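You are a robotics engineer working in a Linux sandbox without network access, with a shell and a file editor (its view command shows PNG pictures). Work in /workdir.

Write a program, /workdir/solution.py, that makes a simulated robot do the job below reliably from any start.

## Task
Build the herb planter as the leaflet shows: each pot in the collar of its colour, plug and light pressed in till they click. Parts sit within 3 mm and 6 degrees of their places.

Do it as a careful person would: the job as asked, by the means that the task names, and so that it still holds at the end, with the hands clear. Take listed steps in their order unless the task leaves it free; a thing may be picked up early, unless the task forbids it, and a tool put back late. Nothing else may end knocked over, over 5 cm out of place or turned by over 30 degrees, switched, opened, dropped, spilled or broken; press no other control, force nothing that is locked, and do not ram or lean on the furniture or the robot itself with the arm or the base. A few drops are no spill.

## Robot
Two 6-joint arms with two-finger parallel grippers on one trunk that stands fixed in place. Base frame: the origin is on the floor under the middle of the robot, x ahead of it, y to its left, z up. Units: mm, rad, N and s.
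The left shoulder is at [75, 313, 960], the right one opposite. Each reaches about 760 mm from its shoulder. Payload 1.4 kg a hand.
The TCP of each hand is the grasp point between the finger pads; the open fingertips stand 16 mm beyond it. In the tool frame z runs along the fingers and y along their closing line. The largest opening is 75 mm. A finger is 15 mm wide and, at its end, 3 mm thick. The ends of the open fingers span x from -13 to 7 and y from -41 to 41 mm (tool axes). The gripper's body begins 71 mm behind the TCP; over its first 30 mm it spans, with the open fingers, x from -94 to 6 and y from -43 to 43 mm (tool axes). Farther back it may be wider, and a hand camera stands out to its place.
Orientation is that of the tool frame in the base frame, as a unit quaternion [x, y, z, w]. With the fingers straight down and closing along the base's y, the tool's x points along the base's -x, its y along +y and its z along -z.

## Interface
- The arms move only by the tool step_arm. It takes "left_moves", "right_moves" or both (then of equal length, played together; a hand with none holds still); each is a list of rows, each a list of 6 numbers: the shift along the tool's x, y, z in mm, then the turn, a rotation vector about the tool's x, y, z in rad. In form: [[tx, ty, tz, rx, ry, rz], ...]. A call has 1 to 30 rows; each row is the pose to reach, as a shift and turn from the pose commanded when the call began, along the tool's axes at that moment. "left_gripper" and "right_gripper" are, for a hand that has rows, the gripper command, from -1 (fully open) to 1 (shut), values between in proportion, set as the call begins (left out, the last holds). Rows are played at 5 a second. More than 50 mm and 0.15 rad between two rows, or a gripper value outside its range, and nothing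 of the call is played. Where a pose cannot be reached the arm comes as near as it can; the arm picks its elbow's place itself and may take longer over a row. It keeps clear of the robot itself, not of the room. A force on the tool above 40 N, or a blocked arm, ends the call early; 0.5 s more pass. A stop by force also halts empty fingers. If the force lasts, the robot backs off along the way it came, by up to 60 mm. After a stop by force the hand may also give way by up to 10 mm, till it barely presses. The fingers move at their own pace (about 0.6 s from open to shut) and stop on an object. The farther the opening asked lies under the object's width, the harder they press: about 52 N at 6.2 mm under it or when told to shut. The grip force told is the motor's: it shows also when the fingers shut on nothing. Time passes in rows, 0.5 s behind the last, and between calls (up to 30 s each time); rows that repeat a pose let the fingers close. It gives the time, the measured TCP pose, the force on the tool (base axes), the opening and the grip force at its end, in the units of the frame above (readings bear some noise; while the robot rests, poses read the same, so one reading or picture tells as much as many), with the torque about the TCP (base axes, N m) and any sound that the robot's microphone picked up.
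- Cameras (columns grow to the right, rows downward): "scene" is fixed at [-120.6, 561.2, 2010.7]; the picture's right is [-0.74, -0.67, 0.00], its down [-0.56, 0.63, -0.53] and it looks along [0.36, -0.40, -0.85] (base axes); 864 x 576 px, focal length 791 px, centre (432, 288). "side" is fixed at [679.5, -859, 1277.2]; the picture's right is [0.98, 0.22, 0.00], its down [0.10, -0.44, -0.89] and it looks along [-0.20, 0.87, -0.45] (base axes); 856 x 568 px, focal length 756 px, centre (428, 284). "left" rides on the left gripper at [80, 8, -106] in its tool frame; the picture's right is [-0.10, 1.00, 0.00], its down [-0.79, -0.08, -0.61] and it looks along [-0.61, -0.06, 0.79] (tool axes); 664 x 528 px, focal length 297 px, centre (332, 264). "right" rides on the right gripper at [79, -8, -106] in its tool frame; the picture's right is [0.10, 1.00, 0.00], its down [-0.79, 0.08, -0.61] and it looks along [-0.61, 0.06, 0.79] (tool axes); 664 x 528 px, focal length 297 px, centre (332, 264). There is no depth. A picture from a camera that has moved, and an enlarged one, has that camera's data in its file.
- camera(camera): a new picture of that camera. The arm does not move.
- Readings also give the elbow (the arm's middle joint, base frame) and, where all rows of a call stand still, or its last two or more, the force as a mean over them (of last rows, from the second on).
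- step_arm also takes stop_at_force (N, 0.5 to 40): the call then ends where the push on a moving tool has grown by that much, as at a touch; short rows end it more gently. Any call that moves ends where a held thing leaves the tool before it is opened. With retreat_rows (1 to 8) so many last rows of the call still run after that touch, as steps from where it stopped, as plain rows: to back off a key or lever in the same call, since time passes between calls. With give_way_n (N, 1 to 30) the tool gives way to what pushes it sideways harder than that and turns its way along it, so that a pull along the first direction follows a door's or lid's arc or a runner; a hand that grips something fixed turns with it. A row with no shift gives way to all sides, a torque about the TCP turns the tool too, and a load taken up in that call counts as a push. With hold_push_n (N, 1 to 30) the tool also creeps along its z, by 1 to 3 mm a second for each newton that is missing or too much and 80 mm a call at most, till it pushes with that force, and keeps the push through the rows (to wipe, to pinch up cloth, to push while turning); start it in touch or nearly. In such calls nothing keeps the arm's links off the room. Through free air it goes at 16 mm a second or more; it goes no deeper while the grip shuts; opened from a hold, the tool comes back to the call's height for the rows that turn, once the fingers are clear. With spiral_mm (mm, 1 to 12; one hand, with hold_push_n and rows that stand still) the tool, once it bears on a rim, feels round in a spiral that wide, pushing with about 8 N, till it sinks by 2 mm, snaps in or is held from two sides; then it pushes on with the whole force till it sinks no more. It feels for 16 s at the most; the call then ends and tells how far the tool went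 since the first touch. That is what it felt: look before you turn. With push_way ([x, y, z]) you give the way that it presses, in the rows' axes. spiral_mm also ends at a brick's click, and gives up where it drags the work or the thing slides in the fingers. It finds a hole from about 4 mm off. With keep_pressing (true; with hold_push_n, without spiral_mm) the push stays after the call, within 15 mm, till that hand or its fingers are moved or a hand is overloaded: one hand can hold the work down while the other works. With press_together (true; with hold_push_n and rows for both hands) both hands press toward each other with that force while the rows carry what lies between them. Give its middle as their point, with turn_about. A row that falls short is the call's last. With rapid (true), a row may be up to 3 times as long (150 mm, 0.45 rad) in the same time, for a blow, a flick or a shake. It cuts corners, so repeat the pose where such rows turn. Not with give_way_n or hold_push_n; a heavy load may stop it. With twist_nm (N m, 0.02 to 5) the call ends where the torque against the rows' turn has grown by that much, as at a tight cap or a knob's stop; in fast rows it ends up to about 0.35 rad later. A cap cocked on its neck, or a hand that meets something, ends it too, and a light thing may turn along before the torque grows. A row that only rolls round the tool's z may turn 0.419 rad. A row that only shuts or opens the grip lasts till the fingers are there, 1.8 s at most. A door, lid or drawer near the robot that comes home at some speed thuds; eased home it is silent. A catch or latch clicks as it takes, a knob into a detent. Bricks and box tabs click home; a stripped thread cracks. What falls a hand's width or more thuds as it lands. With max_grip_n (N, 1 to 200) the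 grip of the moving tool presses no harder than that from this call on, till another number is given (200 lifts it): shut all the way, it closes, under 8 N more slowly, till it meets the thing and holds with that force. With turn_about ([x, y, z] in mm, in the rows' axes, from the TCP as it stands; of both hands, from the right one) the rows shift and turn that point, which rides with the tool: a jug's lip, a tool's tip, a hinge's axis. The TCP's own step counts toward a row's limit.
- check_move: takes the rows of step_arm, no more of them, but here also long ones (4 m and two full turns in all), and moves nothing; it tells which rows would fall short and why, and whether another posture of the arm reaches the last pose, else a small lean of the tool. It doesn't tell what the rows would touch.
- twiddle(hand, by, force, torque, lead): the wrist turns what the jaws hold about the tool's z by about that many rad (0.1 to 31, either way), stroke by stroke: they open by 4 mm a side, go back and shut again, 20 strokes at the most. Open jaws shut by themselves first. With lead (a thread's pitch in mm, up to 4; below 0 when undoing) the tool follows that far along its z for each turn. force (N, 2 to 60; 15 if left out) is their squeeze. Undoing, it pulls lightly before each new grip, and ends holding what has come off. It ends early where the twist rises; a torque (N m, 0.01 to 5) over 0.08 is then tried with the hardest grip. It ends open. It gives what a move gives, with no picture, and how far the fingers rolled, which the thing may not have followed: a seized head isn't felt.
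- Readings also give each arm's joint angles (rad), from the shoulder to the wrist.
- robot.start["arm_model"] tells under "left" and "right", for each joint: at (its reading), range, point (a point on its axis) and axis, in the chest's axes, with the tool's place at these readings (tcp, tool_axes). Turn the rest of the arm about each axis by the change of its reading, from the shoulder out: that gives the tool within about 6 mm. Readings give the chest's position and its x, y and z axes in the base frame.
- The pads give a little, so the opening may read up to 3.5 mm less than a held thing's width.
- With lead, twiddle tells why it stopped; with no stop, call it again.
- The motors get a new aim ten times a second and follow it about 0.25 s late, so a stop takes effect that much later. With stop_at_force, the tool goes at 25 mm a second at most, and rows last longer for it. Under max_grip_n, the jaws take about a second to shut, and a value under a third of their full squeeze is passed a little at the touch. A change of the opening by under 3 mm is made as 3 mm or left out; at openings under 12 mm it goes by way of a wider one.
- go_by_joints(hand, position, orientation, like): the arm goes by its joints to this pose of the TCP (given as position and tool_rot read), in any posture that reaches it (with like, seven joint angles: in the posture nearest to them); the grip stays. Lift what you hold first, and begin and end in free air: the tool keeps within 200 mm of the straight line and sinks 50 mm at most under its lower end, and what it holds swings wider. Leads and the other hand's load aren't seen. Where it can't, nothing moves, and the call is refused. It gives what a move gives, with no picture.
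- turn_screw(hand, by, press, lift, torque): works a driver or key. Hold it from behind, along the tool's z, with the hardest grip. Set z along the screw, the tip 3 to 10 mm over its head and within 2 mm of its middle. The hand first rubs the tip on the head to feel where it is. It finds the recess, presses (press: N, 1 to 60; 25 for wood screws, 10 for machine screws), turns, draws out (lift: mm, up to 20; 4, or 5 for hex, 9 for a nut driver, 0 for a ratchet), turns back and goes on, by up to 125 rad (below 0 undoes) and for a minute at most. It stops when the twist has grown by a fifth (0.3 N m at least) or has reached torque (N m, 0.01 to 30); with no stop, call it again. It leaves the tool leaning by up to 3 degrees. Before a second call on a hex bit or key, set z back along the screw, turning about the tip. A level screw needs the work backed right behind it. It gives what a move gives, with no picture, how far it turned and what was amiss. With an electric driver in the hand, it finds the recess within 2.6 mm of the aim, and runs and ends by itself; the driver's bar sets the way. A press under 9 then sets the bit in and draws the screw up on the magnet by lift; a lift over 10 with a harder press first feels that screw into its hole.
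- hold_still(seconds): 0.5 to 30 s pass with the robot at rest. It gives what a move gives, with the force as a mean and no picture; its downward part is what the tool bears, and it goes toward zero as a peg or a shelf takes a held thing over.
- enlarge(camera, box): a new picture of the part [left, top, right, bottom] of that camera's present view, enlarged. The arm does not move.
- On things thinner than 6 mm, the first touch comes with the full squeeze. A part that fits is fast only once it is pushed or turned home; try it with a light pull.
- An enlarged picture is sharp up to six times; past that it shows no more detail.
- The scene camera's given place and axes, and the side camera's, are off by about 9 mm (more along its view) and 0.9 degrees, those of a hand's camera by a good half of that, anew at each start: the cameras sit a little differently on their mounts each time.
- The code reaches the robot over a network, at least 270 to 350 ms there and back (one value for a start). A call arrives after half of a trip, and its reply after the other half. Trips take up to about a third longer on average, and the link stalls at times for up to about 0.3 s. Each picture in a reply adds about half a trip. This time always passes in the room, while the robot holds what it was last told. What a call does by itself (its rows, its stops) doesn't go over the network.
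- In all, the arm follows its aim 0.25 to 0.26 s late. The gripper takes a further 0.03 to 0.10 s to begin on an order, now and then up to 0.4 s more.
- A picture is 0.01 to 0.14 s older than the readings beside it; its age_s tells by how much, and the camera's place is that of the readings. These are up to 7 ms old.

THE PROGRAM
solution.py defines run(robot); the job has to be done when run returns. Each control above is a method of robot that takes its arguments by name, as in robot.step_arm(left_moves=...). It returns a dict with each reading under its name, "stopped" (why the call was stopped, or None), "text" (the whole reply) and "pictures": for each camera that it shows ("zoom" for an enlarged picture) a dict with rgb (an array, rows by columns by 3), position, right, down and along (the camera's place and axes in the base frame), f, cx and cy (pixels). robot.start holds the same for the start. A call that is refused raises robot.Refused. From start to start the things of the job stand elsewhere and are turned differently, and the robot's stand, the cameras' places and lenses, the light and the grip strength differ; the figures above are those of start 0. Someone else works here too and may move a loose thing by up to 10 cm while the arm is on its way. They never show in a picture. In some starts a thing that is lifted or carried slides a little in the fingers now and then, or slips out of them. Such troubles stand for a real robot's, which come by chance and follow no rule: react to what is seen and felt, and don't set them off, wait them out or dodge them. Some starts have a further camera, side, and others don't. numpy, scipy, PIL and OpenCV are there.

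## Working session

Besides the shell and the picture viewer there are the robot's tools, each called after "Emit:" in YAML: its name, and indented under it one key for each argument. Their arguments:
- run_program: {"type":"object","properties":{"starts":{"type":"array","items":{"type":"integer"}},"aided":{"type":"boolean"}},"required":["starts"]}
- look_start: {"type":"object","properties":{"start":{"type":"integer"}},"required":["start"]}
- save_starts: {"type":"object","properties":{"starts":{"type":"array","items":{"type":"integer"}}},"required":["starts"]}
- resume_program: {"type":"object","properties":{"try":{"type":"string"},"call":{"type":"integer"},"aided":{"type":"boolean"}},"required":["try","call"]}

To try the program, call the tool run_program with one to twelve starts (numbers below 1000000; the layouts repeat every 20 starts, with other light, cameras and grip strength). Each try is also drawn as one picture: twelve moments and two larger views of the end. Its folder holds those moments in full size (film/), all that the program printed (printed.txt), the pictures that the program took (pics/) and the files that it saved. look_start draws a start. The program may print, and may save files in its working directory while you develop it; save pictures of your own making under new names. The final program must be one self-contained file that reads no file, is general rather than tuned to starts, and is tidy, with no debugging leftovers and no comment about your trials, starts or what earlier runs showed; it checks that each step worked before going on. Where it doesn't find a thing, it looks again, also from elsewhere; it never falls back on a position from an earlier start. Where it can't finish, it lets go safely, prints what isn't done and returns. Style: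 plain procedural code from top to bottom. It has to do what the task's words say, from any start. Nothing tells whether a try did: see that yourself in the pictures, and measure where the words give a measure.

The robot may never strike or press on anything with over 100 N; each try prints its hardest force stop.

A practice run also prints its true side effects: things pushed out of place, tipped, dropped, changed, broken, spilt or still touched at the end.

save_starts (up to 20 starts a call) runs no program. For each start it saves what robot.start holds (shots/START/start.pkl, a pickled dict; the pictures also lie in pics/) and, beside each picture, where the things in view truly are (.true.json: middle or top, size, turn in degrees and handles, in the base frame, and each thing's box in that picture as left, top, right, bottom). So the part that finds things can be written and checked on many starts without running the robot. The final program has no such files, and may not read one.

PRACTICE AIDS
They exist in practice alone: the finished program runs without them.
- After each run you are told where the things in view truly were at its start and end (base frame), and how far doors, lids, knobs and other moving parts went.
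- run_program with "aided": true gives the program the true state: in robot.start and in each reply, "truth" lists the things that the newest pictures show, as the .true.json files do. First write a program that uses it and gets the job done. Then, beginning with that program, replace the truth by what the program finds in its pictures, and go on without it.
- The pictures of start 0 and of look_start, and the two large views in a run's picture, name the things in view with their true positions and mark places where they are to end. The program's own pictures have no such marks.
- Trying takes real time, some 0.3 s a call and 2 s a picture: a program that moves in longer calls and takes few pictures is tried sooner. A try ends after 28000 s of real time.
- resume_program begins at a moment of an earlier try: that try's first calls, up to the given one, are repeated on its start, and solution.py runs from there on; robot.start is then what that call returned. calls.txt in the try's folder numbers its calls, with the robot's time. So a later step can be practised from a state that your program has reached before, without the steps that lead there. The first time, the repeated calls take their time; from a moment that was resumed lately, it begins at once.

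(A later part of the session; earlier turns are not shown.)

```bash
cd /workdir; cat src/p2_world.py
```

```text
# ---------------------------------------------------------------- what is known of the world
# Every thing has a pose in its parent's frame and six unknowns (for an arm: its joint
# errors). DOUBT is the covariance of all the unknowns.

THINGS = ["left", "right", "left mount", "right mount", "left camera", "right camera", "scene camera", "side camera", *part_shapes()]
SLOT = {name: slice(6 * k, 6 * k + 6) for k, name in enumerate(THINGS)}
DOUBT = np.zeros((6 * len(THINGS),) * 2)
POSE, PARENT, SHAPES = {}, {}, {}
READ, JOINTS, JOINT_ERROR, COMMAND, SAG, LAST_VIEW = {}, {}, {}, {}, {}, {}
HEARD = []


def where(name):
    if name in SIDES:
        return arm_chain(name, JOINTS[name] + JOINT_ERROR[name])[0]
    return POSE[name] if PARENT[name] is None else where(PARENT[name]) @ POSE[name]


def twists(name):
    """How the thing moves (speed at the base's origin, turn) with each unknown."""
    if name in SIDES:
        motion = twists(name + " mount")
        _, points, axes = arm_chain(name, JOINTS[name] + JOINT_ERROR[name])
        motion[:, SLOT[name]] = np.vstack([np.cross(points, axes).T, axes.T])
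        return motion
    motion = twists(PARENT[name]) if PARENT[name] else np.zeros((6, len(DOUBT)))
    T = where(name)
    motion[:, SLOT[name]] = np.block([[T[:3, :3], np.cross(T[:3, 3], T[:3, :3].T).T], [np.zeros((3, 3)), T[:3, :3]]])
    return motion


def loosen(name, shift, angle):
    """Admits that the thing may have moved by so many mm and degrees (one number, or one for each axis)."""
    DOUBT[SLOT[name], SLOT[name]] += np.diag(np.r_[np.broadcast_to(shift, 3), np.broadcast_to(angle, 3) * DEG] ** 2)


def set_thing(name, parent, T, shift, angle):
    """Puts a thing at the pose T (base frame); from now on it moves with the parent."""
    PARENT[name], POSE[name] = parent, inverse(where(parent)) @ T if parent else T
    DOUBT[SLOT[name], :] = DOUBT[:, SLOT[name]] = 0
    loosen(name, shift, angle)


def forget(name):
    POSE.pop(name, None)
    PARENT.pop(name, None)


def is_known(name):
    return name is None or name in SIDES or name in POSE and is_known(PARENT[name])


def placed_things():
    return [name for name in SHAPES if is_known(name)]


def solids_of(*names):
    """The solids of these things and arms, as (pose, solid)."""
    solids = []
    for name in names:
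        if name in SIDES:
            solids += arm_solids(name, JOINTS[name] + JOINT_ERROR[name], READ[name + "_grip_width"])
        else:
            T = where(name)
            solids += [(T, solid) for solid in SHAPES[name]]
    return solids


def correct(change):
    for name in THINGS:
        step = change[SLOT[name]]
        if name in SIDES:
            JOINT_ERROR[name] = JOINT_ERROR[name] + step
        elif name in POSE:
            POSE[name] = POSE[name] @ pose(step[:3], turn(step[3:]))


def snapshot():
    return dict(POSE), dict(PARENT), dict(JOINT_ERROR), DOUBT.copy()


def restore(state):
    for table, saved in zip((POSE, PARENT, JOINT_ERROR), state):
        table.clear()
        table.update(saved)
    DOUBT[:] = state[3]


def take_readings(reply):
    READ.update(reply)
    HEARD.append(reply["text"])
    for hand, side in SIDES.items():
        q = reply[hand + "_joint angles"]
        q = np.array([-side * q[0], q[1], q[3], q[4], side * (q[5] - np.pi / 2), -side * q[6]])
        moved = np.abs(q - JOINTS.get(hand, q))
        DOUBT[SLOT[hand], SLOT[hand]] += np.diag((np.minimum(moved, .004) * [.4, .4, .4, .7, .7, .7]) ** 2
                                                 + moved * .004 ** 2)
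        JOINTS[hand] = q


def camera_pose(picture):
    axes = Rotation.from_matrix(np.c_[picture["right"], picture["down"], picture["along"]])
    return pose(picture["position"], axes.as_matrix())


def start_world(start):
    for table in (POSE, PARENT, SHAPES, READ, JOINTS, LAST_VIEW, HEARD):
        table.clear()
    DOUBT[:] = 0
    SHAPES.update(part_shapes())
    for hand in SIDES:
        points = np.array(start["arm_model"][hand]["point"])
        set_thing(hand + " mount", None, pose(np.r_[points[0, :2], points[1, 2]] + start["chest position"]), 12, (.4, 1, 0))
        loosen(hand, np.array([.7, 1, 1]) * DEG, (3, 2, 2.2))
        JOINT_ERROR[hand], SAG[hand] = np.zeros(6), np.zeros(6)
    take_readings(start)
    for hand in SIDES:
        COMMAND[hand] = JOINTS[hand]
        drift = twists(hand)[:3] + np.cross(twists(hand)[3:].T, where(hand)[:3, 3]).T
        DOUBT[:] -= DOUBT @ drift.T @ np.linalg.inv(drift @ DOUBT @ drift.T + 5 ** 2 * np.eye(3)) @ drift @ DOUBT
    for camera, picture in start["pictures"].items():
        on_hand = camera in SIDES
        set_thing(camera + " camera", camera if on_hand else None, camera_pose(picture),
                  (5, 5, 8) if on_hand else (9, 9, 14), .45 if on_hand else .8)
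        LAST_VIEW[camera] = dict(picture, camera=camera)


# ---------------------------------------------------------------- pictures

FOUND = .42     # the share of a thing's edges that must show


def photograph(robot, camera):
    LAST_VIEW[camera] = dict(robot.camera(camera=camera)["pictures"][camera], camera=camera)
    return LAST_VIEW[camera]


def pixels_of(picture, points):
    """Column, row and depth of points (base frame) in the picture."""
    local = carried(inverse(where(picture["camera"] + " camera")), points)
    centre = np.array([picture["cx"], picture["cy"]]) - .5
    return local[..., :2] / np.maximum(local[..., 2:], 1.) * picture["f"] + centre, local[..., 2]


def in_picture(picture, points, border=3):
    pixels, depth = pixels_of(picture, points)
    size = np.array(picture["rgb"].shape[1::-1])
    return (pixels > border).all(-1) & (pixels < size - 1 - border).all(-1) & (depth > 15)


def close_up(robot, camera, point, radius):
    """An enlarged picture of what lies within the radius round the point."""
    view = LAST_VIEW[camera]
    size = np.array(view["rgb"].shape[1::-1])
    middle, depth = pixels_of(view, point)
    half = size / 2 * np.clip(2 * radius * view["f"] / max(depth, 1) / size[1], 1 / 5, 1)
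    middle = np.clip(middle, half, size - half)
    reply = robot.enlarge(camera=camera, box=[int(v) for v in np.r_[middle - half, middle + half]])
    return dict(reply["pictures"]["zoom"], camera=camera)


def first_hits(eye, ways, solids):
    """For each ray: the distance to the first solid, and that solid's number (-1: none)."""
    nearest, number = np.full(len(ways), np.inf), np.full(len(ways), -1)
    for k, (T, solid) in enumerate(solids):
        to_middle = carried(T, solid["middle"]) - eye
        near = np.nonzero(to_middle @ to_middle - (ways @ to_middle) ** 2 < (solid["radius"] + .5) ** 2)[0]
        if len(near):
            t = ray_to_solid(solid, carried(inverse(T), eye), ways[near] @ T[:3, :3])
            first = t < nearest[near]
            nearest[near[first]], number[near[first]] = t[first], k
    return nearest, number


def rays_through(picture, pixels):
    flat = (pixels - [picture["cx"] - .5, picture["cy"] - .5]) / picture["f"]
    return unit(np.c_[flat, np.ones(len(flat))]) @ where(picture["camera"] + " camera")[:3, :3].T


def colour_gap(rgb, colour):
    """How unlike the colour each pixel is, in spreads. Glass, metal and the unknown look like anything."""
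    if colour not in COLOURS:
        return np.full(rgb.shape[:-1], 2.5)
    bright, bright_spread, red, blue, along, across = COLOURS[colour]
    logs = np.log(rgb + 12.)
    a, b = logs[..., 0] - logs[..., 1] - red, logs[..., 2] - logs[..., 1] - blue
    c, s = unit(np.array([red, blue]))
    return np.sqrt(((logs.mean(-1) - bright) / bright_spread) ** 2
                   + ((a * c + b * s) / along) ** 2 + ((b * c - a * s) / across) ** 2)


def sample(image, pixels):
    pixels = pixels.astype(np.float32)
    return cv2.remap(image, pixels[..., 0], pixels[..., 1], cv2.INTER_LINEAR)


def expected_edges(picture, names):
    """Points where the picture should show a colour edge of the named things, as a dict of arrays."""
    C = where(picture["camera"] + " camera")
    eye, rows = C[:3, 3], []
    owners, solids = zip(*[(name, solid) for name in [*SIDES, *placed_things()] for solid in solids_of(name)])
    for number, (name, (T, solid)) in enumerate(zip(owners, solids)):
        if name not in names or solid["colour"] == "robot":
            continue
        own_eye = carried(inverse(T), eye)
        pitch = np.clip(7 * np.linalg.norm(own_eye - solid["middle"]) / picture["f"], 1.2, 8)
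        points, tangents, edge = edge_points(solid, own_eye, pitch)
        for sign in (1, -1):
            outward = sign * unit(np.cross(tangents, points - own_eye))
            X = carried(T, points + solid["bevel"] * outward)
            columns = [X, tangents @ T[:3, :3].T, outward @ T[:3, :3].T, np.full(len(X), number), edge + 40 * number,
                       np.full(len(X), solid["bevel"]), np.full(len(X), THINGS.index(name)), np.abs(outward[:, :2]).argmax(1)]
            shown = in_picture(picture, X)
            rows.append([column[shown] for column in columns])
    X, tangents, outward, number, edge, bevel, thing, facing = (np.concatenate(column) for column in zip(*rows))
    pixel, depth = pixels_of(picture, X)
    normal = unit(pixels_of(picture, X + .1 * tangents)[0] - pixel) @ [[0, 1], [-1, 0]]
    normal *= np.sign(((pixels_of(picture, X + .1 * outward)[0] - pixel) * normal).sum(1))[:, None]
    scale, far = picture["f"] / depth, np.linalg.norm(X - eye, axis=1)
    aside = np.maximum(1., (.3 + .45 * bevel) * scale)[:, None] * normal
    t, hit = first_hits(eye, rays_through(picture, np.vstack([pixel - aside, pixel + aside, pixel])), solids)
    t, hit = t.reshape(3, -1), hit.reshape(3, -1)
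    inner, outer = np.array([s["colour"] for _, s in solids] + ["unknown"])[hit[:2]]
    keep = ((hit[0] == number) & (inner != outer) & ~np.isin(outer, ["robot", "finger"]) & (np.abs(t[0] - far) < 25 + 5 * bevel)
            & (t[2] > far - 2 - 4 * bevel) & (t[1] > far - 6 - 4 * bevel) & (inner != "dark"))
    keep &= ~(((inner == "white") | (outer == "white")) & (np.abs(t[1] - far) < 4 + 4 * bevel) & (inner != "glass"))   # in a contact's shade
    table = dict(X=X, pixel=pixel, normal=normal, scale=scale, edge=edge, thing=thing, facing=facing, inner=inner, outer=outer)
    return {key: value[keep] for key, value in table.items()}


def edge_candidates(picture, edges, reach, most=5):
    """The likeliest real edges across each expected one: their offsets in pixels and their merits."""
    if "smooth" not in picture:
        picture["smooth"] = cv2.GaussianBlur(picture["rgb"].astype(np.float32), (0, 0), .7)
    steps = np.arange(-np.ceil(reach.max()) - 4, np.ceil(reach.max()) + 4.1, .5)
    line = edges["pixel"][:, None] + steps[None, :, None] * edges["normal"][:, None]
    along = (edges["normal"] @ [[0, 1], [-1, 0]])[:, None]
    rgb = sum(sample(picture["smooth"], line + k * along) for k in (-1.3, 0, 1.3)) / 3
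    gaps = np.zeros((2,) + rgb.shape[:2])
    for gap, colours in zip(gaps, (edges["inner"], edges["outer"])):
        for colour in set(colours):
            gap[colours == colour] = np.minimum(colour_gap(rgb[colours == colour], colour), 9)
    strength = np.linalg.norm(rgb[:, 5:-1] - rgb[:, 1:-5], axis=2)
    before, here, after = strength[:, :-2], strength[:, 1:-1], strength[:, 2:]
    inside, outside = gaps[:, :, :-8], gaps[:, :, 8:]
    change = outside[0] - inside[0] + inside[1] - outside[1]
    change[~np.isin(edges["inner"], list(COLOURS))] += 1.5
    merit = (np.clip(change / 4, 0, 1) * np.clip((here - 8) / 25, 0, 1)
             / (1 + (inside[0] / 4.5) ** 4) / (1 + (outside[1] / 6) ** 4))
    merit *= (here >= before) & (here > after) & (np.abs(steps[4:-4]) <= reach[:, None])
    offset = steps[4:-4] + .25 * np.clip((before - after) / np.minimum(before - 2 * here + after, -1e-6), -1, 1)
    best = np.argsort(-merit, axis=1)[:, :most]
    return np.take_along_axis(offset, best, 1), np.take_along_axis(merit, best, 1)


def pixel_slopes(picture, edges):
    """How far each expected edge moves across itself, in pixels, with each unknown."""
    camera = picture["camera"] + " camera"
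    C = where(camera)
    local = carried(inverse(C), edges["X"])
    g = np.c_[edges["normal"], -(edges["normal"] * local[:, :2]).sum(1) / local[:, 2]] @ C[:3, :3].T
    g = np.c_[g, np.cross(edges["X"], g)] * edges["scale"][:, None]
    slopes = np.zeros((len(g), len(DOUBT)))
    for k in set(edges["thing"]):
        slopes[edges["thing"] == k] = g[edges["thing"] == k] @ (twists(THINGS[k]) - twists(camera))
    return slopes


def best_match(A, offsets, merits, noise, weight, done, widely):
    """Finds the change y that brings the most edges (A y) onto candidates; y + done has a unit prior."""
    def refine(y, blurs):
        for blur in blurs:
            spread = np.hypot(noise, blur * np.linalg.norm(A, axis=1))
            miss = offsets - (A @ y)[:, None]
            pull = merits / (1 + (miss / (2 * spread[:, None])) ** 2) ** 2
            w = pull.max(1) * weight / spread ** 2
            target = np.take_along_axis(offsets, pull.argmax(1)[:, None], 1)[:, 0]
            information = A.T @ (A * w[:, None]) + np.eye(len(y))
            y = np.linalg.solve(information, A.T @ (w * target) - done)
        return 3 * (pull.max(1) * weight).sum() - ((y + done) ** 2).sum() / 2, y, information

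    guesses = np.zeros((1, A.shape[1]))
    if widely and A.shape[1] > 1:       # the last two unknowns move the edges most: try them on a grid
        grid = np.mgrid[-3.6:3.7:.2, -3.6:3.7:.2].reshape(2, -1).T
        spread = np.hypot(noise, .1 * np.linalg.norm(A, axis=1) + .3 * np.linalg.norm(A[:, :-2], axis=1))
        misses = np.float32(offsets.T / spread)[:, None] - np.float32(grid @ A[:, -2:].T / spread)
        scores = ((np.float32(merits.T)[:, None] / (1 + misses ** 2)).max(0) @ weight).reshape(37, 37)
        peaks = np.argsort(-(scores * (scores == cv2.dilate(scores, np.ones((3, 3))))).ravel())
        guesses = np.vstack([guesses, np.random.default_rng(0).normal(size=(30, A.shape[1]))])
        guesses[1:19, -2:] = grid[peaks[[0] * 6 + [1] * 3 + list(range(9))]]
        guesses[10:19, :-2] = 0
    found = [refine(guesses[0], [.03, .01, 0, 0])] + [refine(y, [.3, .2, .1, .06, .03, .01, 0, 0]) for y in guesses]
    return max(found, key=lambda f: f[0])[1:]


def fit(pictures, names, rounds=3):
    """Corrects the world by the pictures.

    Gives for each named thing a match: how many of its edge points showed and how many should
    have (rows), of those that face along its x and along its y (columns)."""
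    before, scales = snapshot(), np.sqrt(np.diag(DOUBT)) + 1e-9
    values, vectors = np.linalg.eigh(DOUBT / np.outer(scales, scales))
    root = scales[:, None] * vectors[:, values > 1e-9] * np.sqrt(values[values > 1e-9])
    done, left_over = np.zeros(root.shape[1]), np.eye(root.shape[1])
    for round_ in range(rounds):
        rows = []
        for picture in pictures:
            edges = picture["edges"] = expected_edges(picture, names)
            if len(edges["X"]) < 5:
                continue
            A = pixel_slopes(picture, edges) @ root
            noise = np.hypot(.3, .15 * edges["scale"])
            spread = np.linalg.norm(A, axis=1) * .4 ** round_
            offsets, merits = edge_candidates(picture, edges, np.minimum(3 * spread + 3 * noise + 1.5, 90))
            _, group, count = np.unique(edges["edge"], return_inverse=True, return_counts=True)
            rows.append((A, offsets, merits, noise, count[group] ** -.5, edges["thing"], edges["facing"]))
        if not rows:
            return {name: np.zeros((2, 2)) for name in names}
        A, offsets, merits, noise, weight, thing, facing = (np.concatenate(column) for column in zip(*rows))
        values, vectors = np.linalg.eigh(A.T @ (A * (weight / noise ** 2)[:, None]))
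        seen = vectors[:, values > .01]
        y, information = best_match(A @ seen, offsets, merits, noise, weight, done @ seen, round_ == 0)
        correct(root @ seen @ y)
        done += seen @ y
        left_over = np.eye(len(done)) + seen @ (np.linalg.inv(information) - np.eye(len(y))) @ seen.T
    DOUBT[:] = root @ left_over @ root.T
    found = ((np.abs(offsets - (A @ seen @ y)[:, None]) < 3 * noise[:, None]) & (merits > .15)).any(1)
    if found.mean() < .33:
        restore(before)
    return {name: np.array([[(counted & (thing == THINGS.index(name)) & (facing == axis)).sum() for axis in (0, 1)]
                            for counted in (found, True)]) for name in names}


def share(match):
    """The share of the edge points that showed, on the thing's worse side."""
    return min(match[0] / (match[1] + 5))


def is_gone(match):
    """Whether enough of the thing should show, and does not."""
    return any(match[0] + 8 < FOUND * .8 * match[1])


def evidence(picture, colour):
    """A function of points: how well the picture shows the colour there, and whether they are in view.

    What the things found so far account for counts little."""
    height, width = picture["rgb"].shape[:2]
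    pixels, eye = np.mgrid[2:width:4, 2:height:4].T, where(picture["camera"] + " camera")[:3, 3]
    solids = solids_of(*SIDES, *placed_things())
    far, hit = first_hits(eye, rays_through(picture, pixels.reshape(-1, 2)), solids)
    shown = np.array([s["colour"] for _, s in solids] + ["unknown"])[hit].reshape(pixels.shape[:2])
    known = cv2.resize(cv2.dilate(np.uint8(shown == colour), np.ones((3, 3))), (width, height))
    likeness = np.float32(np.where(known, .35, 1) / (1 + (colour_gap(picture["rgb"], colour) / 2.8) ** 6))
    far = cv2.resize(np.float32(np.minimum(far, 9999)).reshape(shown.shape), (width, height), interpolation=cv2.INTER_NEAREST)

    def at(points):
        pixels = pixels_of(picture, points)[0]
        in_view = in_picture(picture, points) & (np.linalg.norm(points - eye, axis=-1) < sample(far, pixels) + 30)
        return np.float32([sample(likeness, pixels) * in_view, in_view])

    return at


def search(pictures, marks, base, half_size, pitch, headings):
    """The poses that best explain the marks' colours in the pictures, best first, as (score, pose).

    They are sought on the plane of the pose `base`, within half_size round its origin."""
    points = np.vstack([group for _, _, group in marks])
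    pad = int(np.hypot(points[:, 0], points[:, 1]).max() / pitch) + 2
    nx, ny = (int(h / pitch) for h in half_size)
    grid = np.stack(np.meshgrid(np.arange(-nx - pad, nx + pad + 1), np.arange(-ny - pad, ny + pad + 1), [0],
                                indexing="ij"), -1)[:, :, 0] * float(pitch)
    layers = {}
    for colour in {mark[0] for mark in marks}:
        views = [evidence(picture, colour) for picture in pictures]
        for z in {z for mark in marks if mark[0] == colour for z in mark[2][:, 2]}:
            shows, in_view = np.stack([view(carried(base, grid + z * UP)) for view in views], 1)
            layers[colour, z, True] = (shows.sum(0) + .05) / (in_view.sum(0) + .2)
            layers[colour, z, False] = np.maximum((in_view - shows).max(0), .5 * (1 - in_view.max(0)))
    found = []
    for heading in headings:
        score = 1.
        for colour, shows, group in marks:
            cells = np.round(group @ turn([0, 0, heading]).T / pitch).astype(int) + pad
            score = score * sum(layers[colour, z, shows][i:i + 2 * nx + 1, j:j + 2 * ny + 1]
                                for (i, j, _), z in zip(cells, group[:, 2])) / len(group)
        for _ in range(3):
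            i, j = np.unravel_index(score.argmax(), score.shape)
            found.append((score[i, j] ** (1 / len(marks)), base @ upright((i - nx) * pitch, (j - ny) * pitch, 0, heading)))
            score[max(i - 8, 0):i + 9, max(j - 8, 0):j + 9] = 0
    return sorted(found, key=lambda f: -f[0])
```

```bash
cd /workdir; cat src/p3_motion.py src/p4_find.py
```

```text
# ---------------------------------------------------------------- moving

STIFFNESS = np.array([80., 80, 80, 11, 11, 11]) * 1000      # of the joints, N mm per rad
DITHER = np.array([.010, .031, -.019, -.020, .016, .014])    # shakes the joints free of their friction
OPEN = 75.
BEHIND_BOARD = hull("robot", [(x, y, z) for x in (-260, 260) for y, z in ((172, -20), (330, 260), (500, 260), (500, -20))])


def aim_for(hand, T):
    """The joint readings at which the tool truly is at T."""
    return joints_for(hand, T) - JOINT_ERROR[hand]


def slack(hand, T):
    """How far the nearest joint stays from its limit at the pose T (below 0: out of reach)."""
    q = aim_for(hand, T)
    return min((q - JOINT_LOW).min(), (JOINT_HIGH - q).min())


def subdivide(hand, path, step, angle):
    """The path of joint angles without its start, in steps of at most so many mm and rad."""
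    rows = []
    for a, b in zip(path, path[1:]):
        gap = as_step(inverse(arm_chain(hand, a)[0]) @ arm_chain(hand, b)[0])
        count = int(max(np.linalg.norm(gap[:3]) / step, np.linalg.norm(gap[3:]) / angle, np.abs(b - a).max() / angle))
        rows += list(np.linspace(a, b, count + 2)[1:])
    return rows


def play(robot, hand, path, **options):
    """Commands these joint angles in turn. Tells why it was stopped, if it was."""
    rows = subdivide(hand, [COMMAND[hand], *np.clip(path, JOINT_LOW - JOINT_SPARE, JOINT_HIGH + JOINT_SPARE)], 45, .142)
    for first in range(0, len(rows), 30):
        origin, part = inverse(arm_chain(hand, COMMAND[hand])[0]), rows[first:first + 30]
        moves = [as_step(origin @ arm_chain(hand, q)[0]).tolist() for q in part]
        take_readings(robot.step_arm(**{hand + "_moves": moves}, **options))
        COMMAND[hand] = part[-1]
        if READ["stopped"] or "out of reach" in READ["text"]:
            COMMAND[hand] = JOINTS[hand]
            return READ["stopped"] or "out of reach"
    return None


def set_grip(robot, hand, opening, force=200):
    """Sets the opening, or shuts (opening 0) with the force. Tells the opening that comes of it."""
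    play(robot, hand, [COMMAND[hand]] * 8, max_grip_n=force, **{hand + "_gripper": 1 - 2 * min(opening, OPEN) / OPEN})
    return READ[hand + "_grip_width"]


def dithered(path, size, fade=12):
    """The path with a dither on it that dies away at the end."""
    path = list(path) + [path[-1]] * fade
    return [q + DITHER * size * (-1) ** k * min(1, (len(path) - 1 - k) / fade) for k, q in enumerate(path)]


def line_to(hand, T, step):
    """Joint commands that take the tool straight from where it is to T."""
    start = where(hand)
    gap = as_step(inverse(start) @ T)
    count = int(max(np.linalg.norm(gap[:3]), np.linalg.norm(gap[3:]) * 300) / step) + 1
    return [aim_for(hand, start @ pose(gap[:3] * s, turn(gap[3:] * s))) - SAG[hand]
            for s in np.linspace(0, 1, count + 1)[1:]]


def glide(robot, hand, T, step=4, size=1.):
    """Goes straight and slowly to T, dithering lightly."""
    return play(robot, hand, dithered(line_to(hand, T, step), size, 6))


def settle(robot, hand, T, tolerance=1.5, size=1.5, points=((0, 0, 0),), tries=4):
    """Dithers in free air till these points of the tool are where they are at the pose T."""
    for _ in range(tries):
        play(robot, hand, dithered(line_to(hand, T, 8), size))
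        SAG[hand] = np.clip(SAG[hand] + .6 * (JOINTS[hand] - aim_for(hand, T)), -.07, .07)
        if np.linalg.norm(carried(where(hand), points) - carried(T, points), axis=1).max() < tolerance:
            return


def push_for(hand, point, force):
    """How far the joints must be commanded beyond where they are to exert the force at the point."""
    _, points, axes = arm_chain(hand, JOINTS[hand] + JOINT_ERROR[hand])
    return np.cross(axes, point - points) @ force / STIFFNESS


def outline(solids):
    for _, solid in solids:
        if "outline" not in solid:
            solid["outline"] = edge_points(solid, np.array([999., 0, 0]), 7)[0]
    return np.vstack([carried(T, solid["outline"]) for T, solid in solids])


def clearance(solids, obstacles, least=40.):
    """The least distance between two sets of solids, or `least` if it is more."""
    middles = np.array([np.r_[carried(T, s["middle"]), s["radius"]] for T, s in solids + obstacles])
    ours, theirs = middles[:len(solids), None], middles[None, len(solids):]
    close = np.linalg.norm((ours - theirs)[..., :3], axis=2) < (ours + theirs)[..., 3] + least
    solids, obstacles = list(itertools.compress(solids, close.any(1))), list(itertools.compress(obstacles, close.any(0)))
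    for group, others in ((solids, obstacles), (obstacles, solids)) if solids else ():
        points = outline(others)
        for T, solid in group:
            near = points[((points - carried(T, solid["middle"])) ** 2).sum(1) < (solid["radius"] + max(least, 0)) ** 2]
            if len(near):
                least = min(least, distance_to_solid(solid, carried(inverse(T), near)).min() - solid["bevel"] * ("zs" in solid))
    return least


def load_of(hand):
    return [name for name in placed_things() if PARENT[name] == hand]


def obstacles_for(hand, but=()):
    """What the hand must keep clear of, apart from the other arm."""
    solids = solids_of(*[name for name in placed_things() if name not in but and PARENT[name] != hand])
    return solids + [(where("board"), BEHIND_BOARD)] if "board" in POSE else solids


def travel(robot, hand, goal):
    """Takes the tool, with what it holds, through free air to the pose."""
    obstacles, other, start = obstacles_for(hand), solids_of(OTHER[hand]), where(hand)

    def room_at(q):
        T = arm_chain(hand, q + JOINT_ERROR[hand])[0]
        load = [(T @ POSE[name], solid) for name in load_of(hand) for solid in SHAPES[name]]
        solids = arm_solids(hand, q + JOINT_ERROR[hand], READ[hand + "_grip_width"]) + load
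        return clearance(solids, obstacles, clearance(solids, other, 60) - 20), T[:3, 3]

    ends = [room_at(aim_for(hand, T)) for T in (start, goal)]
    best = (-np.inf, None)
    for up, back in ((0, 0), (30, 0), (60, 0), (0, 60), (60, 60), (110, 40), (110, 120), (180, 80), (180, 200), (260, 200)):
        vias = [shifted(T, up * UP + back * unit((where(hand + " mount") - T)[:3, 3] * [1, 1, 0])) for T in (start, goal)]
        path = [aim_for(hand, T) for T in (start, *[T for T in vias if slack(hand, T) > -.1], goal)]
        spare = np.inf
        for q in subdivide(hand, path, 20, .08):
            room, point = room_at(q)
            spare = min(spare, room + 2 - min(22, *[end + .25 * np.linalg.norm(point - at) for end, at in ends]))
            if spare < best[0]:
                break
        best = max(best, (spare, path), key=lambda b: b[0])
        if spare >= 0:
            break
    if best[0] < -14 or slack(hand, goal) < -.15:
        raise Trouble(f"the {hand} arm has no free way")
    path = [q - SAG[hand] for q in best[1] for _ in range(2)]
    stopped = play(robot, hand, subdivide(hand, path, 20 if load_of(hand) else 30, .07 if load_of(hand) else .1))
    if stopped:
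        raise Trouble(f"the {hand} arm was stopped: {stopped}")


# ---------------------------------------------------------------- finding the parts

# For each part as it stands on the board: the height of its foot, the headings it is sought at,
# and how much it may differ from standing level there (mm, degrees).
ALL_ROUND = np.arange(0, 360, 4) * DEG
STANDING = {"trough": (0, ALL_ROUND[46:], .3, .1), "deck": (12, ALL_ROUND, .5, .2), "light": (0, ALL_ROUND, 2, 2),
            "gauge": (2, [0], .7, 2), "plug": (0, [0], .3, .3), **{pot: (0, [0], .3, .3) for pot in POTS}}


def cameras():
    return [camera for camera in ("left", "right", "scene", "side") if camera in LAST_VIEW]


def anchors():
    return [name for name in placed_things() if "holder" not in name]


def pictures_of(robot, point, radius, which=None):
    """Close-ups of the place from all cameras that face it."""
    around = point + np.vstack([np.eye(3), -np.eye(3)]) * radius / 2
    return [close_up(robot, camera, point, radius) for camera in which or cameras()
            if in_picture(LAST_VIEW[camera], around, 10).sum() > 1]


def stand(name, T):
    """Enters a part as standing on the board at about T; when first seen, it stands in its holder."""
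    _, headings, lift, tilt = STANDING[name]
    set_thing(name, "board", T, (7, 7, lift), (tilt, tilt, 3 * (len(headings) > 1)))
    if name + " holder" in SHAPES and name + " holder" not in POSE:
        set_thing(name + " holder", name, shifted(T, -STANDING[name][0] * UP), 0, 0)


def leave_holder(name):
    if PARENT.get(name + " holder") == name:
        set_thing(name + " holder", "board", where(name + " holder"), 0, 0)


def best_fit(pictures, name, guesses, enter):
    """Tries the guesses of a thing's pose, and keeps the one that the pictures bear out best, if any."""
    before = snapshot()
    best = (FOUND, before)
    for guess in guesses:
        enter(name, guess)
        best = max(best, (share(fit(pictures, [name])[name]), snapshot()), key=lambda b: b[0])
        restore(before)
        if best[0] > .7:
            break
    restore(best[1])
    return best[1] is not before


def distinct(guesses):
    """The poses of the guesses that are any good, without those that are much like a better one."""
    kept = []
    for score, T in guesses[:60]:
        if score > .35 and all(np.abs(as_step(inverse(T) @ better) / [12, 12, 12, .15, .15, .15]).max() > 1 for better in kept):
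            kept.append(T)
    return kept


def find(pictures, name):
    """Seeks the part on and round the board."""
    leave_holder(name)
    forget(name)
    height, headings = STANDING[name][:2]
    base = shifted(where("board"), height * UP)
    if name == "trough":
        headings = headings + 88 * DEG
    marks = MARKS[name] + ([] if name + " holder" in POSE else MARKS.get(name + " holder", []))
    guesses = search(pictures, marks, base, (420, 180), 3, headings)
    return best_fit(pictures, name, distinct(guesses)[:6], stand)


def lookout(hand, number):
    """Poses high above the near edge of the work: 0 is out of the way, from the others the camera overlooks it."""
    side = SIDES[hand]
    x, y, heading = ((170, 535, 65), (345, 380, -15), (360, 170, -10), (400, 300, 0))[number]
    return pose((x, side * y, 1030), leaning(side * heading * DEG, 20 * DEG))


def find_board(picture):
    guesses = sorted((search([picture], MARKS["board"], upright(550, 0, z), (250, 350), 8, ALL_ROUND[46:])[0]
                      for z in range(660, 880, 20)), key=lambda guess: -guess[0])
    return best_fit([picture], "board", [T for _, T in guesses[:4]],
                    lambda name, T: set_thing(name, None, T, (30, 30, 40), (.1, .1, 3)))


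def overview(robot, camera):
    """Close-ups of the two halves of the board from a fixed camera."""
    return [close_up(robot, camera, carried(where("board"), (x, 0, 80)), 235) for x in (-210, 210)]


def survey(robot):
    """Finds the board and, roughly, the parts on it, with the arms out of the way."""
    for hand in SIDES:
        travel(robot, hand, lookout(hand, 0))
    if not any(find_board(photograph(robot, camera)) for camera in cameras()[2:] * 2):
        raise Trouble("the board was not found")
    pictures = overview(robot, "scene")
    for picture in pictures:
        fit([picture], anchors(), 4)
    for name in STANDING:
        find(pictures, name)
    for hand in SIDES:
        travel(robot, hand, lookout(hand, 1))
        fit([close_up(robot, hand, where(hand)[:3, 3], 48)], [hand])


def take_stock(robot):
    """Checks that all things are where they are thought to be, and seeks those that are not."""
    for number in (1, 2, 0, 3):
        for hand in SIDES:
            travel(robot, hand, lookout(hand, number))
        pictures = overview(robot, "scene") + [photograph(robot, camera) for camera in cameras() if camera != "scene"]
        matches = [fit([picture], anchors(), 4) for picture in pictures]
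        for name in STANDING:
            if not is_known(name) or is_gone(sum(match.get(name, np.zeros((2, 2))) for match in matches)):
                if name not in POSE or is_known(name):
                    seat = name in SPECS and is_known(SPECS[name].host) and name in MOVED
                    leave_holder(name)
                    forget(name)
                    if not (seat and best_fit(pictures, name, [pose_of(seat_of(name))], sit)):
                        find(pictures, name)
        if all(is_known(name) for name in STANDING):
            return
    raise Trouble("not found: " + ", ".join(name for name in STANDING if not is_known(name)))


def sit(name, T):
    set_thing(name, SPECS[name].host, T, 3, 3)
```

```bash
cd /workdir; cat src/p5_plan.py
```

```text
# ---------------------------------------------------------------- choosing grips and viewpoints

# Where a part is held (x, y, and how low the fingertips go), how wide it is there, and how hard it is squeezed.
Hold = collections.namedtuple("Hold", "at width squeeze")
# How a part is held, what it sits in, where, and how deep it goes in. In the leaflet's order.
Spec = collections.namedtuple("Spec", "hold host seat depth")
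SPECS = {"deck": Spec(Hold((*COLLARS["yellow"], PLATE + 1), 51.8, 200), "trough", (0, 0, LEDGE), RIM - LEDGE),
         **{pot: Spec(Hold((0, 0, 47), 50.9, 15), "deck", (*COLLARS[colour], COLLAR - 45), 45) for pot, colour in POTS.items()},
         "gauge": Spec(Hold((0, 0, 62), 12, 30), "deck", (*GAUGE_HOLE, BUSH - 45), 45),
         "plug": Spec(Hold((0, 0, 10), 26.6, 200), "deck", (*PLUG_HOLE, BUSH - 8), 8),
         "light": Spec(Hold((0, 0, 161), 19.6, 200), "trough", (*SOCKET, RIM - 35), 35)}
Place = collections.namedtuple("Place", "host pose depth")
Grip = collections.namedtuple("Grip", "hand pose hold")
PAD, TIP = np.array([-1., 0, 9]), np.array([5.3, 0, 16])


def is_round(name):
    return name not in ("deck", "light")


def seat_of(name):
    return Place(SPECS[name].host, upright(*SPECS[name].seat), SPECS[name].depth)


def pose_of(place):
    return where(place.host) @ place.pose


def grip_on(hold, heading, lean):
    """The tool's pose in the part's frame when it holds it."""
    axes = leaning(heading, lean)
    return pose(np.array(hold.at) - np.r_[(axes @ PAD)[:2], (axes @ TIP)[2]], axes)


def backed_off(T, by):
    return shifted(T, by * unit(UP - T[:3, 2]))


def strain(hand, T):
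    """How awkward the pose is for the arm."""
    q = aim_for(hand, T)
    return np.inf if slack(hand, T) < 0 else 3 * q[4] ** 2 + 40 * max(0, .25 - slack(hand, T))


def crowding(hand, T, opening, part, others):
    """How near the hand at T and on its way there comes to the part (but for its fingertips) and to the others."""
    room = 14
    for back in (0, 20):
        solids = arm_solids(hand, joints_for(hand, backed_off(T, back)), opening)
        room = clearance(solids[2:], part, clearance(solids, others, room))
    return np.inf if room < 1.5 else 20 / room


def least(options, cheap, dear):
    """The option with the least sum of two costs, and that sum; the dear one is reckoned only where it matters."""
    best = (np.inf, None)
    for cost, option in sorted(((cheap(option), option) for option in options), key=lambda pair: pair[0]):
        if cost + 1.4 >= best[0]:
            break
        best = min(best, (cost + dear(option), option), key=lambda pair: pair[0])
    return best


def plan_move(name, place):
    """Chooses the grip on the part and its turn at the place. Gives the grip (None: there is none) and the turned place."""
    hold, start, goal, lift, plans = SPECS[name].hold, where(name), pose_of(place), (SPECS[name].depth + 15) * UP, []
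    headings = [90 * DEG] if name == "light" else np.arange(0, 360, 7.5) * DEG
    for hand, lean in itertools.product(SIDES, np.arange(10, 71, 5) * DEG):
        def reach(T, grip):
            above = min(slack(hand, shifted(T, lift) @ grip), slack(hand, backed_off(T @ grip, 45)))
            return strain(hand, T @ grip) if above > -.08 else np.inf

        def taking(grip):
            return crowding(hand, start @ grip, hold.width + 18, solids_of(name), obstacles_for(hand, [name]))

        def leaving(T, grip):
            part = [(T, solid) for solid in SHAPES[name]] + solids_of(place.host)
            return crowding(hand, T @ grip, hold.width + 7, part, obstacles_for(hand, [name, place.host]))

        grips = [grip_on(hold, heading, lean) for heading in headings]
        if is_round(name):
            cost, grip = least(grips, lambda g: reach(start, g), taking)
            more, spin = least(headings if cost < np.inf else [], lambda s: reach(goal @ upright(0, 0, 0, s), grip),
                               lambda s: leaving(goal @ upright(0, 0, 0, s), grip))
        else:
            cost, grip = least(grips, lambda g: reach(start, g) + reach(goal, g), lambda g: taking(g) + leaving(goal, g))
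            more, spin = 0, 0.
        plans.append((cost + more + 5 * lean, Grip(hand, grip, hold), spin))
    cost, grip, spin = min(plans, key=lambda plan: plan[0])
    return (grip, place._replace(pose=place.pose @ upright(0, 0, 0, spin))) if cost < np.inf else (None, place)


def free_spot(name):
    """A clear place on the board, as near to both arms as can be."""
    others = solids_of(*[other for other in placed_things() if other not in (name, "board")])

    def cost(place):
        T = pose_of(place)
        far = max(np.linalg.norm((where(hand + " mount") - T)[:2, 3]) for hand in SIDES)
        return far - 4 * clearance([(T, solid) for solid in SHAPES[name]], others, 70)

    return min((Place("board", upright(x, y, 0), 0) for x in range(-240, 241, 40) for y in range(-110, 111, 22)), key=cost)


def viewpoint(hand, points, work):
    """A pose from which this hand's camera sees the points, across the view of the other hand at the pose `work`."""
    target, other = points.mean(0), OTHER[hand]
    busy = [solid for up in (0, 70) for solid in arm_solids(other, joints_for(other, shifted(work, up * UP)), OPEN)]
    obstacles, along = obstacles_for(hand), unit(target - carried(work, POSE[other + " camera"][:3, 3]))
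    options = []
    for heading, drop, far in itertools.product(np.arange(-110, 111, 10) * DEG, np.array([25, 35, 45, 55]) * DEG, (220, 280, 350)):
        axes, way = leaning(heading, 75 * DEG - drop), leaning(heading, 90 * DEG - drop)[:, 2]
        T = pose(target - far * way - axes @ POSE[hand + " camera"][:3, 3], axes)
        options.append((T, far / 40 + 8 * (way @ along) ** 2))

    def dear(option):
        eye, solids = carried(option[0], POSE[hand + " camera"][:3, 3]), arm_solids(hand, joints_for(hand, option[0]), OPEN)
        hidden = first_hits(eye, unit(points - eye), busy + obstacles)[0] < np.linalg.norm(points - eye, axis=1) - 4
        return 1.4 + 15 * hidden.mean() if min(clearance(solids, obstacles), clearance(solids, busy, 60) - 25) > 25 else np.inf

    option = least(options, lambda option: option[1] + .4 * strain(hand, option[0]), dear)[1]
    return lookout(hand, 1) if option is None else option[0]
```

```bash
cd /workdir; cat src/p6_steps.py
```

```text
# ---------------------------------------------------------------- the steps

CLICKING = ("plug", "light")
CLICKED, MOVED = set(), {}      # the parts that have clicked; for those that were picked up: the grip, and from where


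def look(robot, name, point, radius, which=None):
    """Corrects the world by close-ups of the place, and makes sure that the part is not gone from it."""
    for camera in cameras()[2:]:
        loosen(camera + " camera", .3, .015)
    for part in anchors()[1:]:
        loosen(part, .15, .05)
    pictures = pictures_of(robot, point, radius, which)
    match = fit(pictures, anchors())[name]
    if share(match) < FOUND:
        found = best_fit(pictures, name, [where(name)], lambda name, T: set_thing(name, PARENT[name], T, 7, 7))
        if is_gone(match) and not found:
            raise Trouble(f"the {name} is not where it was")


def look_at(robot, name, margin, which=None):
    points = outline(solids_of(name))
    radius = np.linalg.norm(np.ptp(points, axis=0)) / 2
    look(robot, name, (points.min(0) + points.max(0)) / 2, min(radius + margin, 170), which)


def foot_of(name):
    return frame(160, 45, 0, pitch=400) if name == "deck" else np.zeros((1, 3))


def miss_of(name, place):
    """How far the part's foot is from the place: sideways, and above it."""
    miss = carried(where(name), foot_of(name)) - carried(pose_of(place), foot_of(name))
    return np.linalg.norm(miss[:, :2], axis=1).max(), miss[:, 2].max()


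def is_done(name):
    if not is_known(name) or PARENT[name] != SPECS[name].host:
        return False
    if name in CLICKING:
        return name in CLICKED
    return np.hypot(*miss_of(name, seat_of(name))) < 2.8 and tilt_of(POSE[name]) < 5 * DEG


def pick_up(robot, name, grip):
    hand, hold = grip.hand, grip.hold
    set_grip(robot, hand, hold.width + 18)
    hovers = [backed_off(where(name) @ grip.pose, back) for back in (70, 58, 45)]
    travel(robot, hand, next((T for T in hovers if slack(hand, T) > -.08), hovers[-1]))
    for back in (30, 0):
        loosen(name, (1, 1, 0), 0)
        look_at(robot, name, 45, [hand, "scene"])
        glide(robot, hand, backed_off(where(name) @ grip.pose, back))
        settle(robot, hand, backed_off(where(name) @ grip.pose, back), 1.2, 1.1)
    look_at(robot, name, 25, [hand])
    settle(robot, hand, where(name) @ grip.pose, 1.2, 1.1)
    if not -6 < set_grip(robot, hand, 0, hold.squeeze) - hold.width < 3:
        let_go(robot, hand, hold.width + 18)
        raise Trouble(f"the fingers did not meet the {name} squarely")
    holder = name + " holder"
    held = holder in POSE and np.linalg.norm((where(name) - where(holder))[:3, 3]) < 6
    leave_holder(name)
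    depth = SPECS[name].depth if held or PARENT[name] != "board" else 0
    MOVED[name] = grip, Place(PARENT[name], POSE[name], depth)
    set_thing(name, hand, where(name), 1.5, 1.5)
    glide(robot, hand, shifted(where(hand), max(30, depth + 15) * UP), 3)
    look_at(robot, name, 25, [hand, "scene"])


def feel_in(robot, hand, T, foot, radius, force=2.):
    """Lowers the tool to T, where the foot of its load touches, and spirals round there under a light push."""
    push = push_for(hand, foot, -force * UP)
    spiral = [aim_for(hand, shifted(T, radius * k / 21 * turn([0, 0, k * .9])[0])) - SAG[hand] + push * min(1, k / 3)
              for k in range(22)]
    play(robot, hand, dithered(line_to(hand, T, 1.5) + spiral + [aim_for(hand, T) - SAG[hand] + push], 1.1, 4))


def put_in(robot, hand, name, place):
    """Carries the held part to the place and lowers it in, while the other hand's camera watches."""
    depth = place.depth

    def tool_at(height):
        return shifted(pose_of(place), height * UP) @ inverse(POSE[name])

    def check(slip):
        loosen(name, slip, slip)
        loosen("trough", (slip, slip, 0), (0, 0, slip / 4))
        look(robot, name, pose_of(place)[:3, 3] + (depth + 10) * UP, 170 if name == "deck" else 65)
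        return miss_of(name, place)

    travel(robot, hand, tool_at(depth + 25))
    mouth = frame(160, 45, depth + 1) if name == "deck" else ring(max(SPECS[name].hold.width / 2, 14), depth + 3)
    with contextlib.suppress(Trouble):
        travel(robot, OTHER[hand], viewpoint(OTHER[hand], carried(pose_of(place), mouth), tool_at(0)))
    settle(robot, hand, tool_at(depth + 25), 3)
    check(3)
    for attempt in range(5):
        for _ in range(3):
            settle(robot, hand, tool_at(depth + 6), 1., 1.3, carried(POSE[name], foot_of(name)), 2)
            if check(.5)[0] < (3 if name in POTS or not depth else 1.2):
                break
        if not depth:
            break
        if name in POTS:
            glide(robot, hand, tool_at(depth - 12), 2)
        else:
            feel_in(robot, hand, tool_at(depth - .5), where(name)[:3, 3], 1.5 + .5 * attempt)
        if check(1.5)[1] < depth - 2.5:
            break
    else:
        raise Trouble(f"the {name} does not go in")
    glide(robot, hand, tool_at(-3), 2)
    check(1.5)


def press_home(robot, hand, name, since):
    """Presses the held part straight down, harder each time, till it clicks."""
    point = carried(where(name), (0, -8 if name == "light" else 0, 0))      # the light's socket overhangs the trough
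    for force in (15, 21, 26, 30, 34, 38):
        if not clicked(since):
            rest, push = JOINTS[hand] - SAG[hand], push_for(hand, point, -force * UP)
            play(robot, hand, [rest + push * part for part in (.2, .4, .6, .75, .9, 1, 1, 1, .75, .5, .25, 0)])
    if clicked(since):
        CLICKED.add(name)


def clicked(since):
    return any(line.startswith("heard") and ("snap" in line or "click" in line)
               for text in HEARD[since:] for line in text.splitlines())


def let_go(robot, hand, opening):
    """Eases the arm, opens the fingers and draws them away."""
    glide(robot, hand, where(hand))
    set_grip(robot, hand, opening)
    glide(robot, hand, backed_off(where(hand), 45), 3)


def release(robot, hand, name, place):
    if name in CLICKED:
        set_thing(name, place.host, pose_of(place), .3, .3)
    else:
        set_thing(name, place.host, where(name), 2, 2)
    let_go(robot, hand, MOVED[name][0].hold.width + (7 if place.depth else 18))
    look_at(robot, name, 25)


def move_part(robot, name):
    """Brings the part to its seat or, if no arm reaches both the part and the seat, to a spot between the arms."""
    grip, place = plan_move(name, seat_of(name))
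    if grip is None:
        grip, place = plan_move(name, free_spot(name))
    if grip is None:
        raise Trouble(f"the {name} is out of reach")
    pick_up(robot, name, grip)
    since = len(HEARD)
    put_in(robot, grip.hand, name, place)
    if name in CLICKING and place.depth:
        press_home(robot, grip.hand, name, since)
    release(robot, grip.hand, name, place)


def empty_hands(robot):
    """Puts what a hand still holds back where it was taken from."""
    for hand in SIDES:
        for name in load_of(hand):
            grip, origin = MOVED[name]
            if set_grip(robot, hand, 0, grip.hold.squeeze) < 4:
                forget(name)
                continue
            glide(robot, hand, shifted(where(hand), 30 * UP), 3)
            put_in(robot, hand, name, origin)
            release(robot, hand, name, origin)


def run(robot):
    start_world(robot.start)
    CLICKED.clear()
    MOVED.clear()
    to_do = list(SPECS)
    for _ in range(22):
        try:
            empty_hands(robot)
            if "board" not in POSE:
                survey(robot)
            take_stock(robot)
            to_do = [name for name in SPECS if not is_done(name)]
            if not to_do:
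                break
            move_part(robot, to_do[0])
        except (Trouble, robot.Refused) as trouble:
            print("Trouble:", trouble)
    print("Not done: " + ", ".join(to_do) if to_do else "The planter is built.")
```

```bash
cd /workdir; cp -r src src_v2; cat w/dbg.py w/lm.py; ls runs | tail -30; df -h . | tail -1; ls runs/029_start41 | head -40
```

```text
import numpy as np, cv2, pickle
import sol as S
from lm import sheet
np.set_printoptions(precision=2,suppress=True,linewidth=200)
def overlay(p,names=None,k=1):
    E=S.expected_edges(p,names or [n for n in S.placed_things() if n not in S.SIDES])
    im=cv2.resize(p['rgb'],None,fx=k,fy=k,interpolation=cv2.INTER_CUBIC)
    if len(E['X'])==0: return im
    noise=np.hypot(.3,.15*E['scale']); o,m=S.edge_candidates(p,E,3*noise+1.5); ok=((np.abs(o)<3*noise[:,None])&(m>.15)).any(1)
    for u,g in zip(E['pixel'],ok):
        cv2.circle(im,tuple(np.round(((u+.5)*k-.5)*16).astype(int).tolist()),18,(0,255,255) if g else (255,0,0),-1,cv2.LINE_AA,4)
    return im
def six(T): return np.r_[T[:3,3],np.degrees(S.as_step(T)[3:])].round(2)
def fmt(d): return ' '.join(f'{k.split()[0][:5]}{"H" if "holder" in k else ""}:{v:.2f}' for k,v in d.items())
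import sys,pickle,re
from PIL import Image, ImageDraw
def sheet(out,ims,cols,size=None,names=None):
    ims=[Image.fromarray(i) if not isinstance(i,Image.Image) else i for i in ims]
    if size: ims=[i.resize((size,int(i.height*size/i.width)),Image.LANCZOS) for i in ims]
    w=max(i.width for i in ims);h=max(i.height for i in ims)
    W=Image.new('RGB',(w*cols,h*((len(ims)+cols-1)//cols)))
    for k,i in enumerate(ims):
        i=i.copy()
        if names: ImageDraw.Draw(i).text((3,3),names[k],fill=(255,255,0))
        W.paste(i,((k%cols)*w,(k//cols)*h))
    W.save(out)
if __name__=='__main__':
    L=[p for p in pickle.load(open(sys.argv[1],'rb')) if re.fullmatch(sys.argv[2],p['cam']+':'+p['name'])]
    sheet('/workdir/w/a.png',[p['rgb'] for p in L],int(sys.argv[3]),int(sys.argv[4]) or None,[p['cam']+':'+p['name'] for p in L])
026_start1
027_start0
027_start2
027_start3
027_start4
028_start0
028_start25
028_start26
028_start27
028_start28
028_start29
028_start3
028_start30
028_start31
028_start33
028_start34
028_start35
029_start41
029_start42
029_start43
029_start44
029_start45
029_start46
029_start47
029_start48
029_start49
029_start50
029_start51
029_start52
030_start48
/dev/vda        252G   17G   65G  21% /
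calls.txt
film
film.png
log.txt
ov
pics
printed.txt
rec.pkl
solution.py
state0.pkl
state136.pkl
state191.pkl
state248.pkl
state306.pkl
state357.pkl
state420.pkl
state481.pkl
state509.pkl
state583.pkl
state653.pkl
state708.pkl
state78.pkl
states.pkl
```

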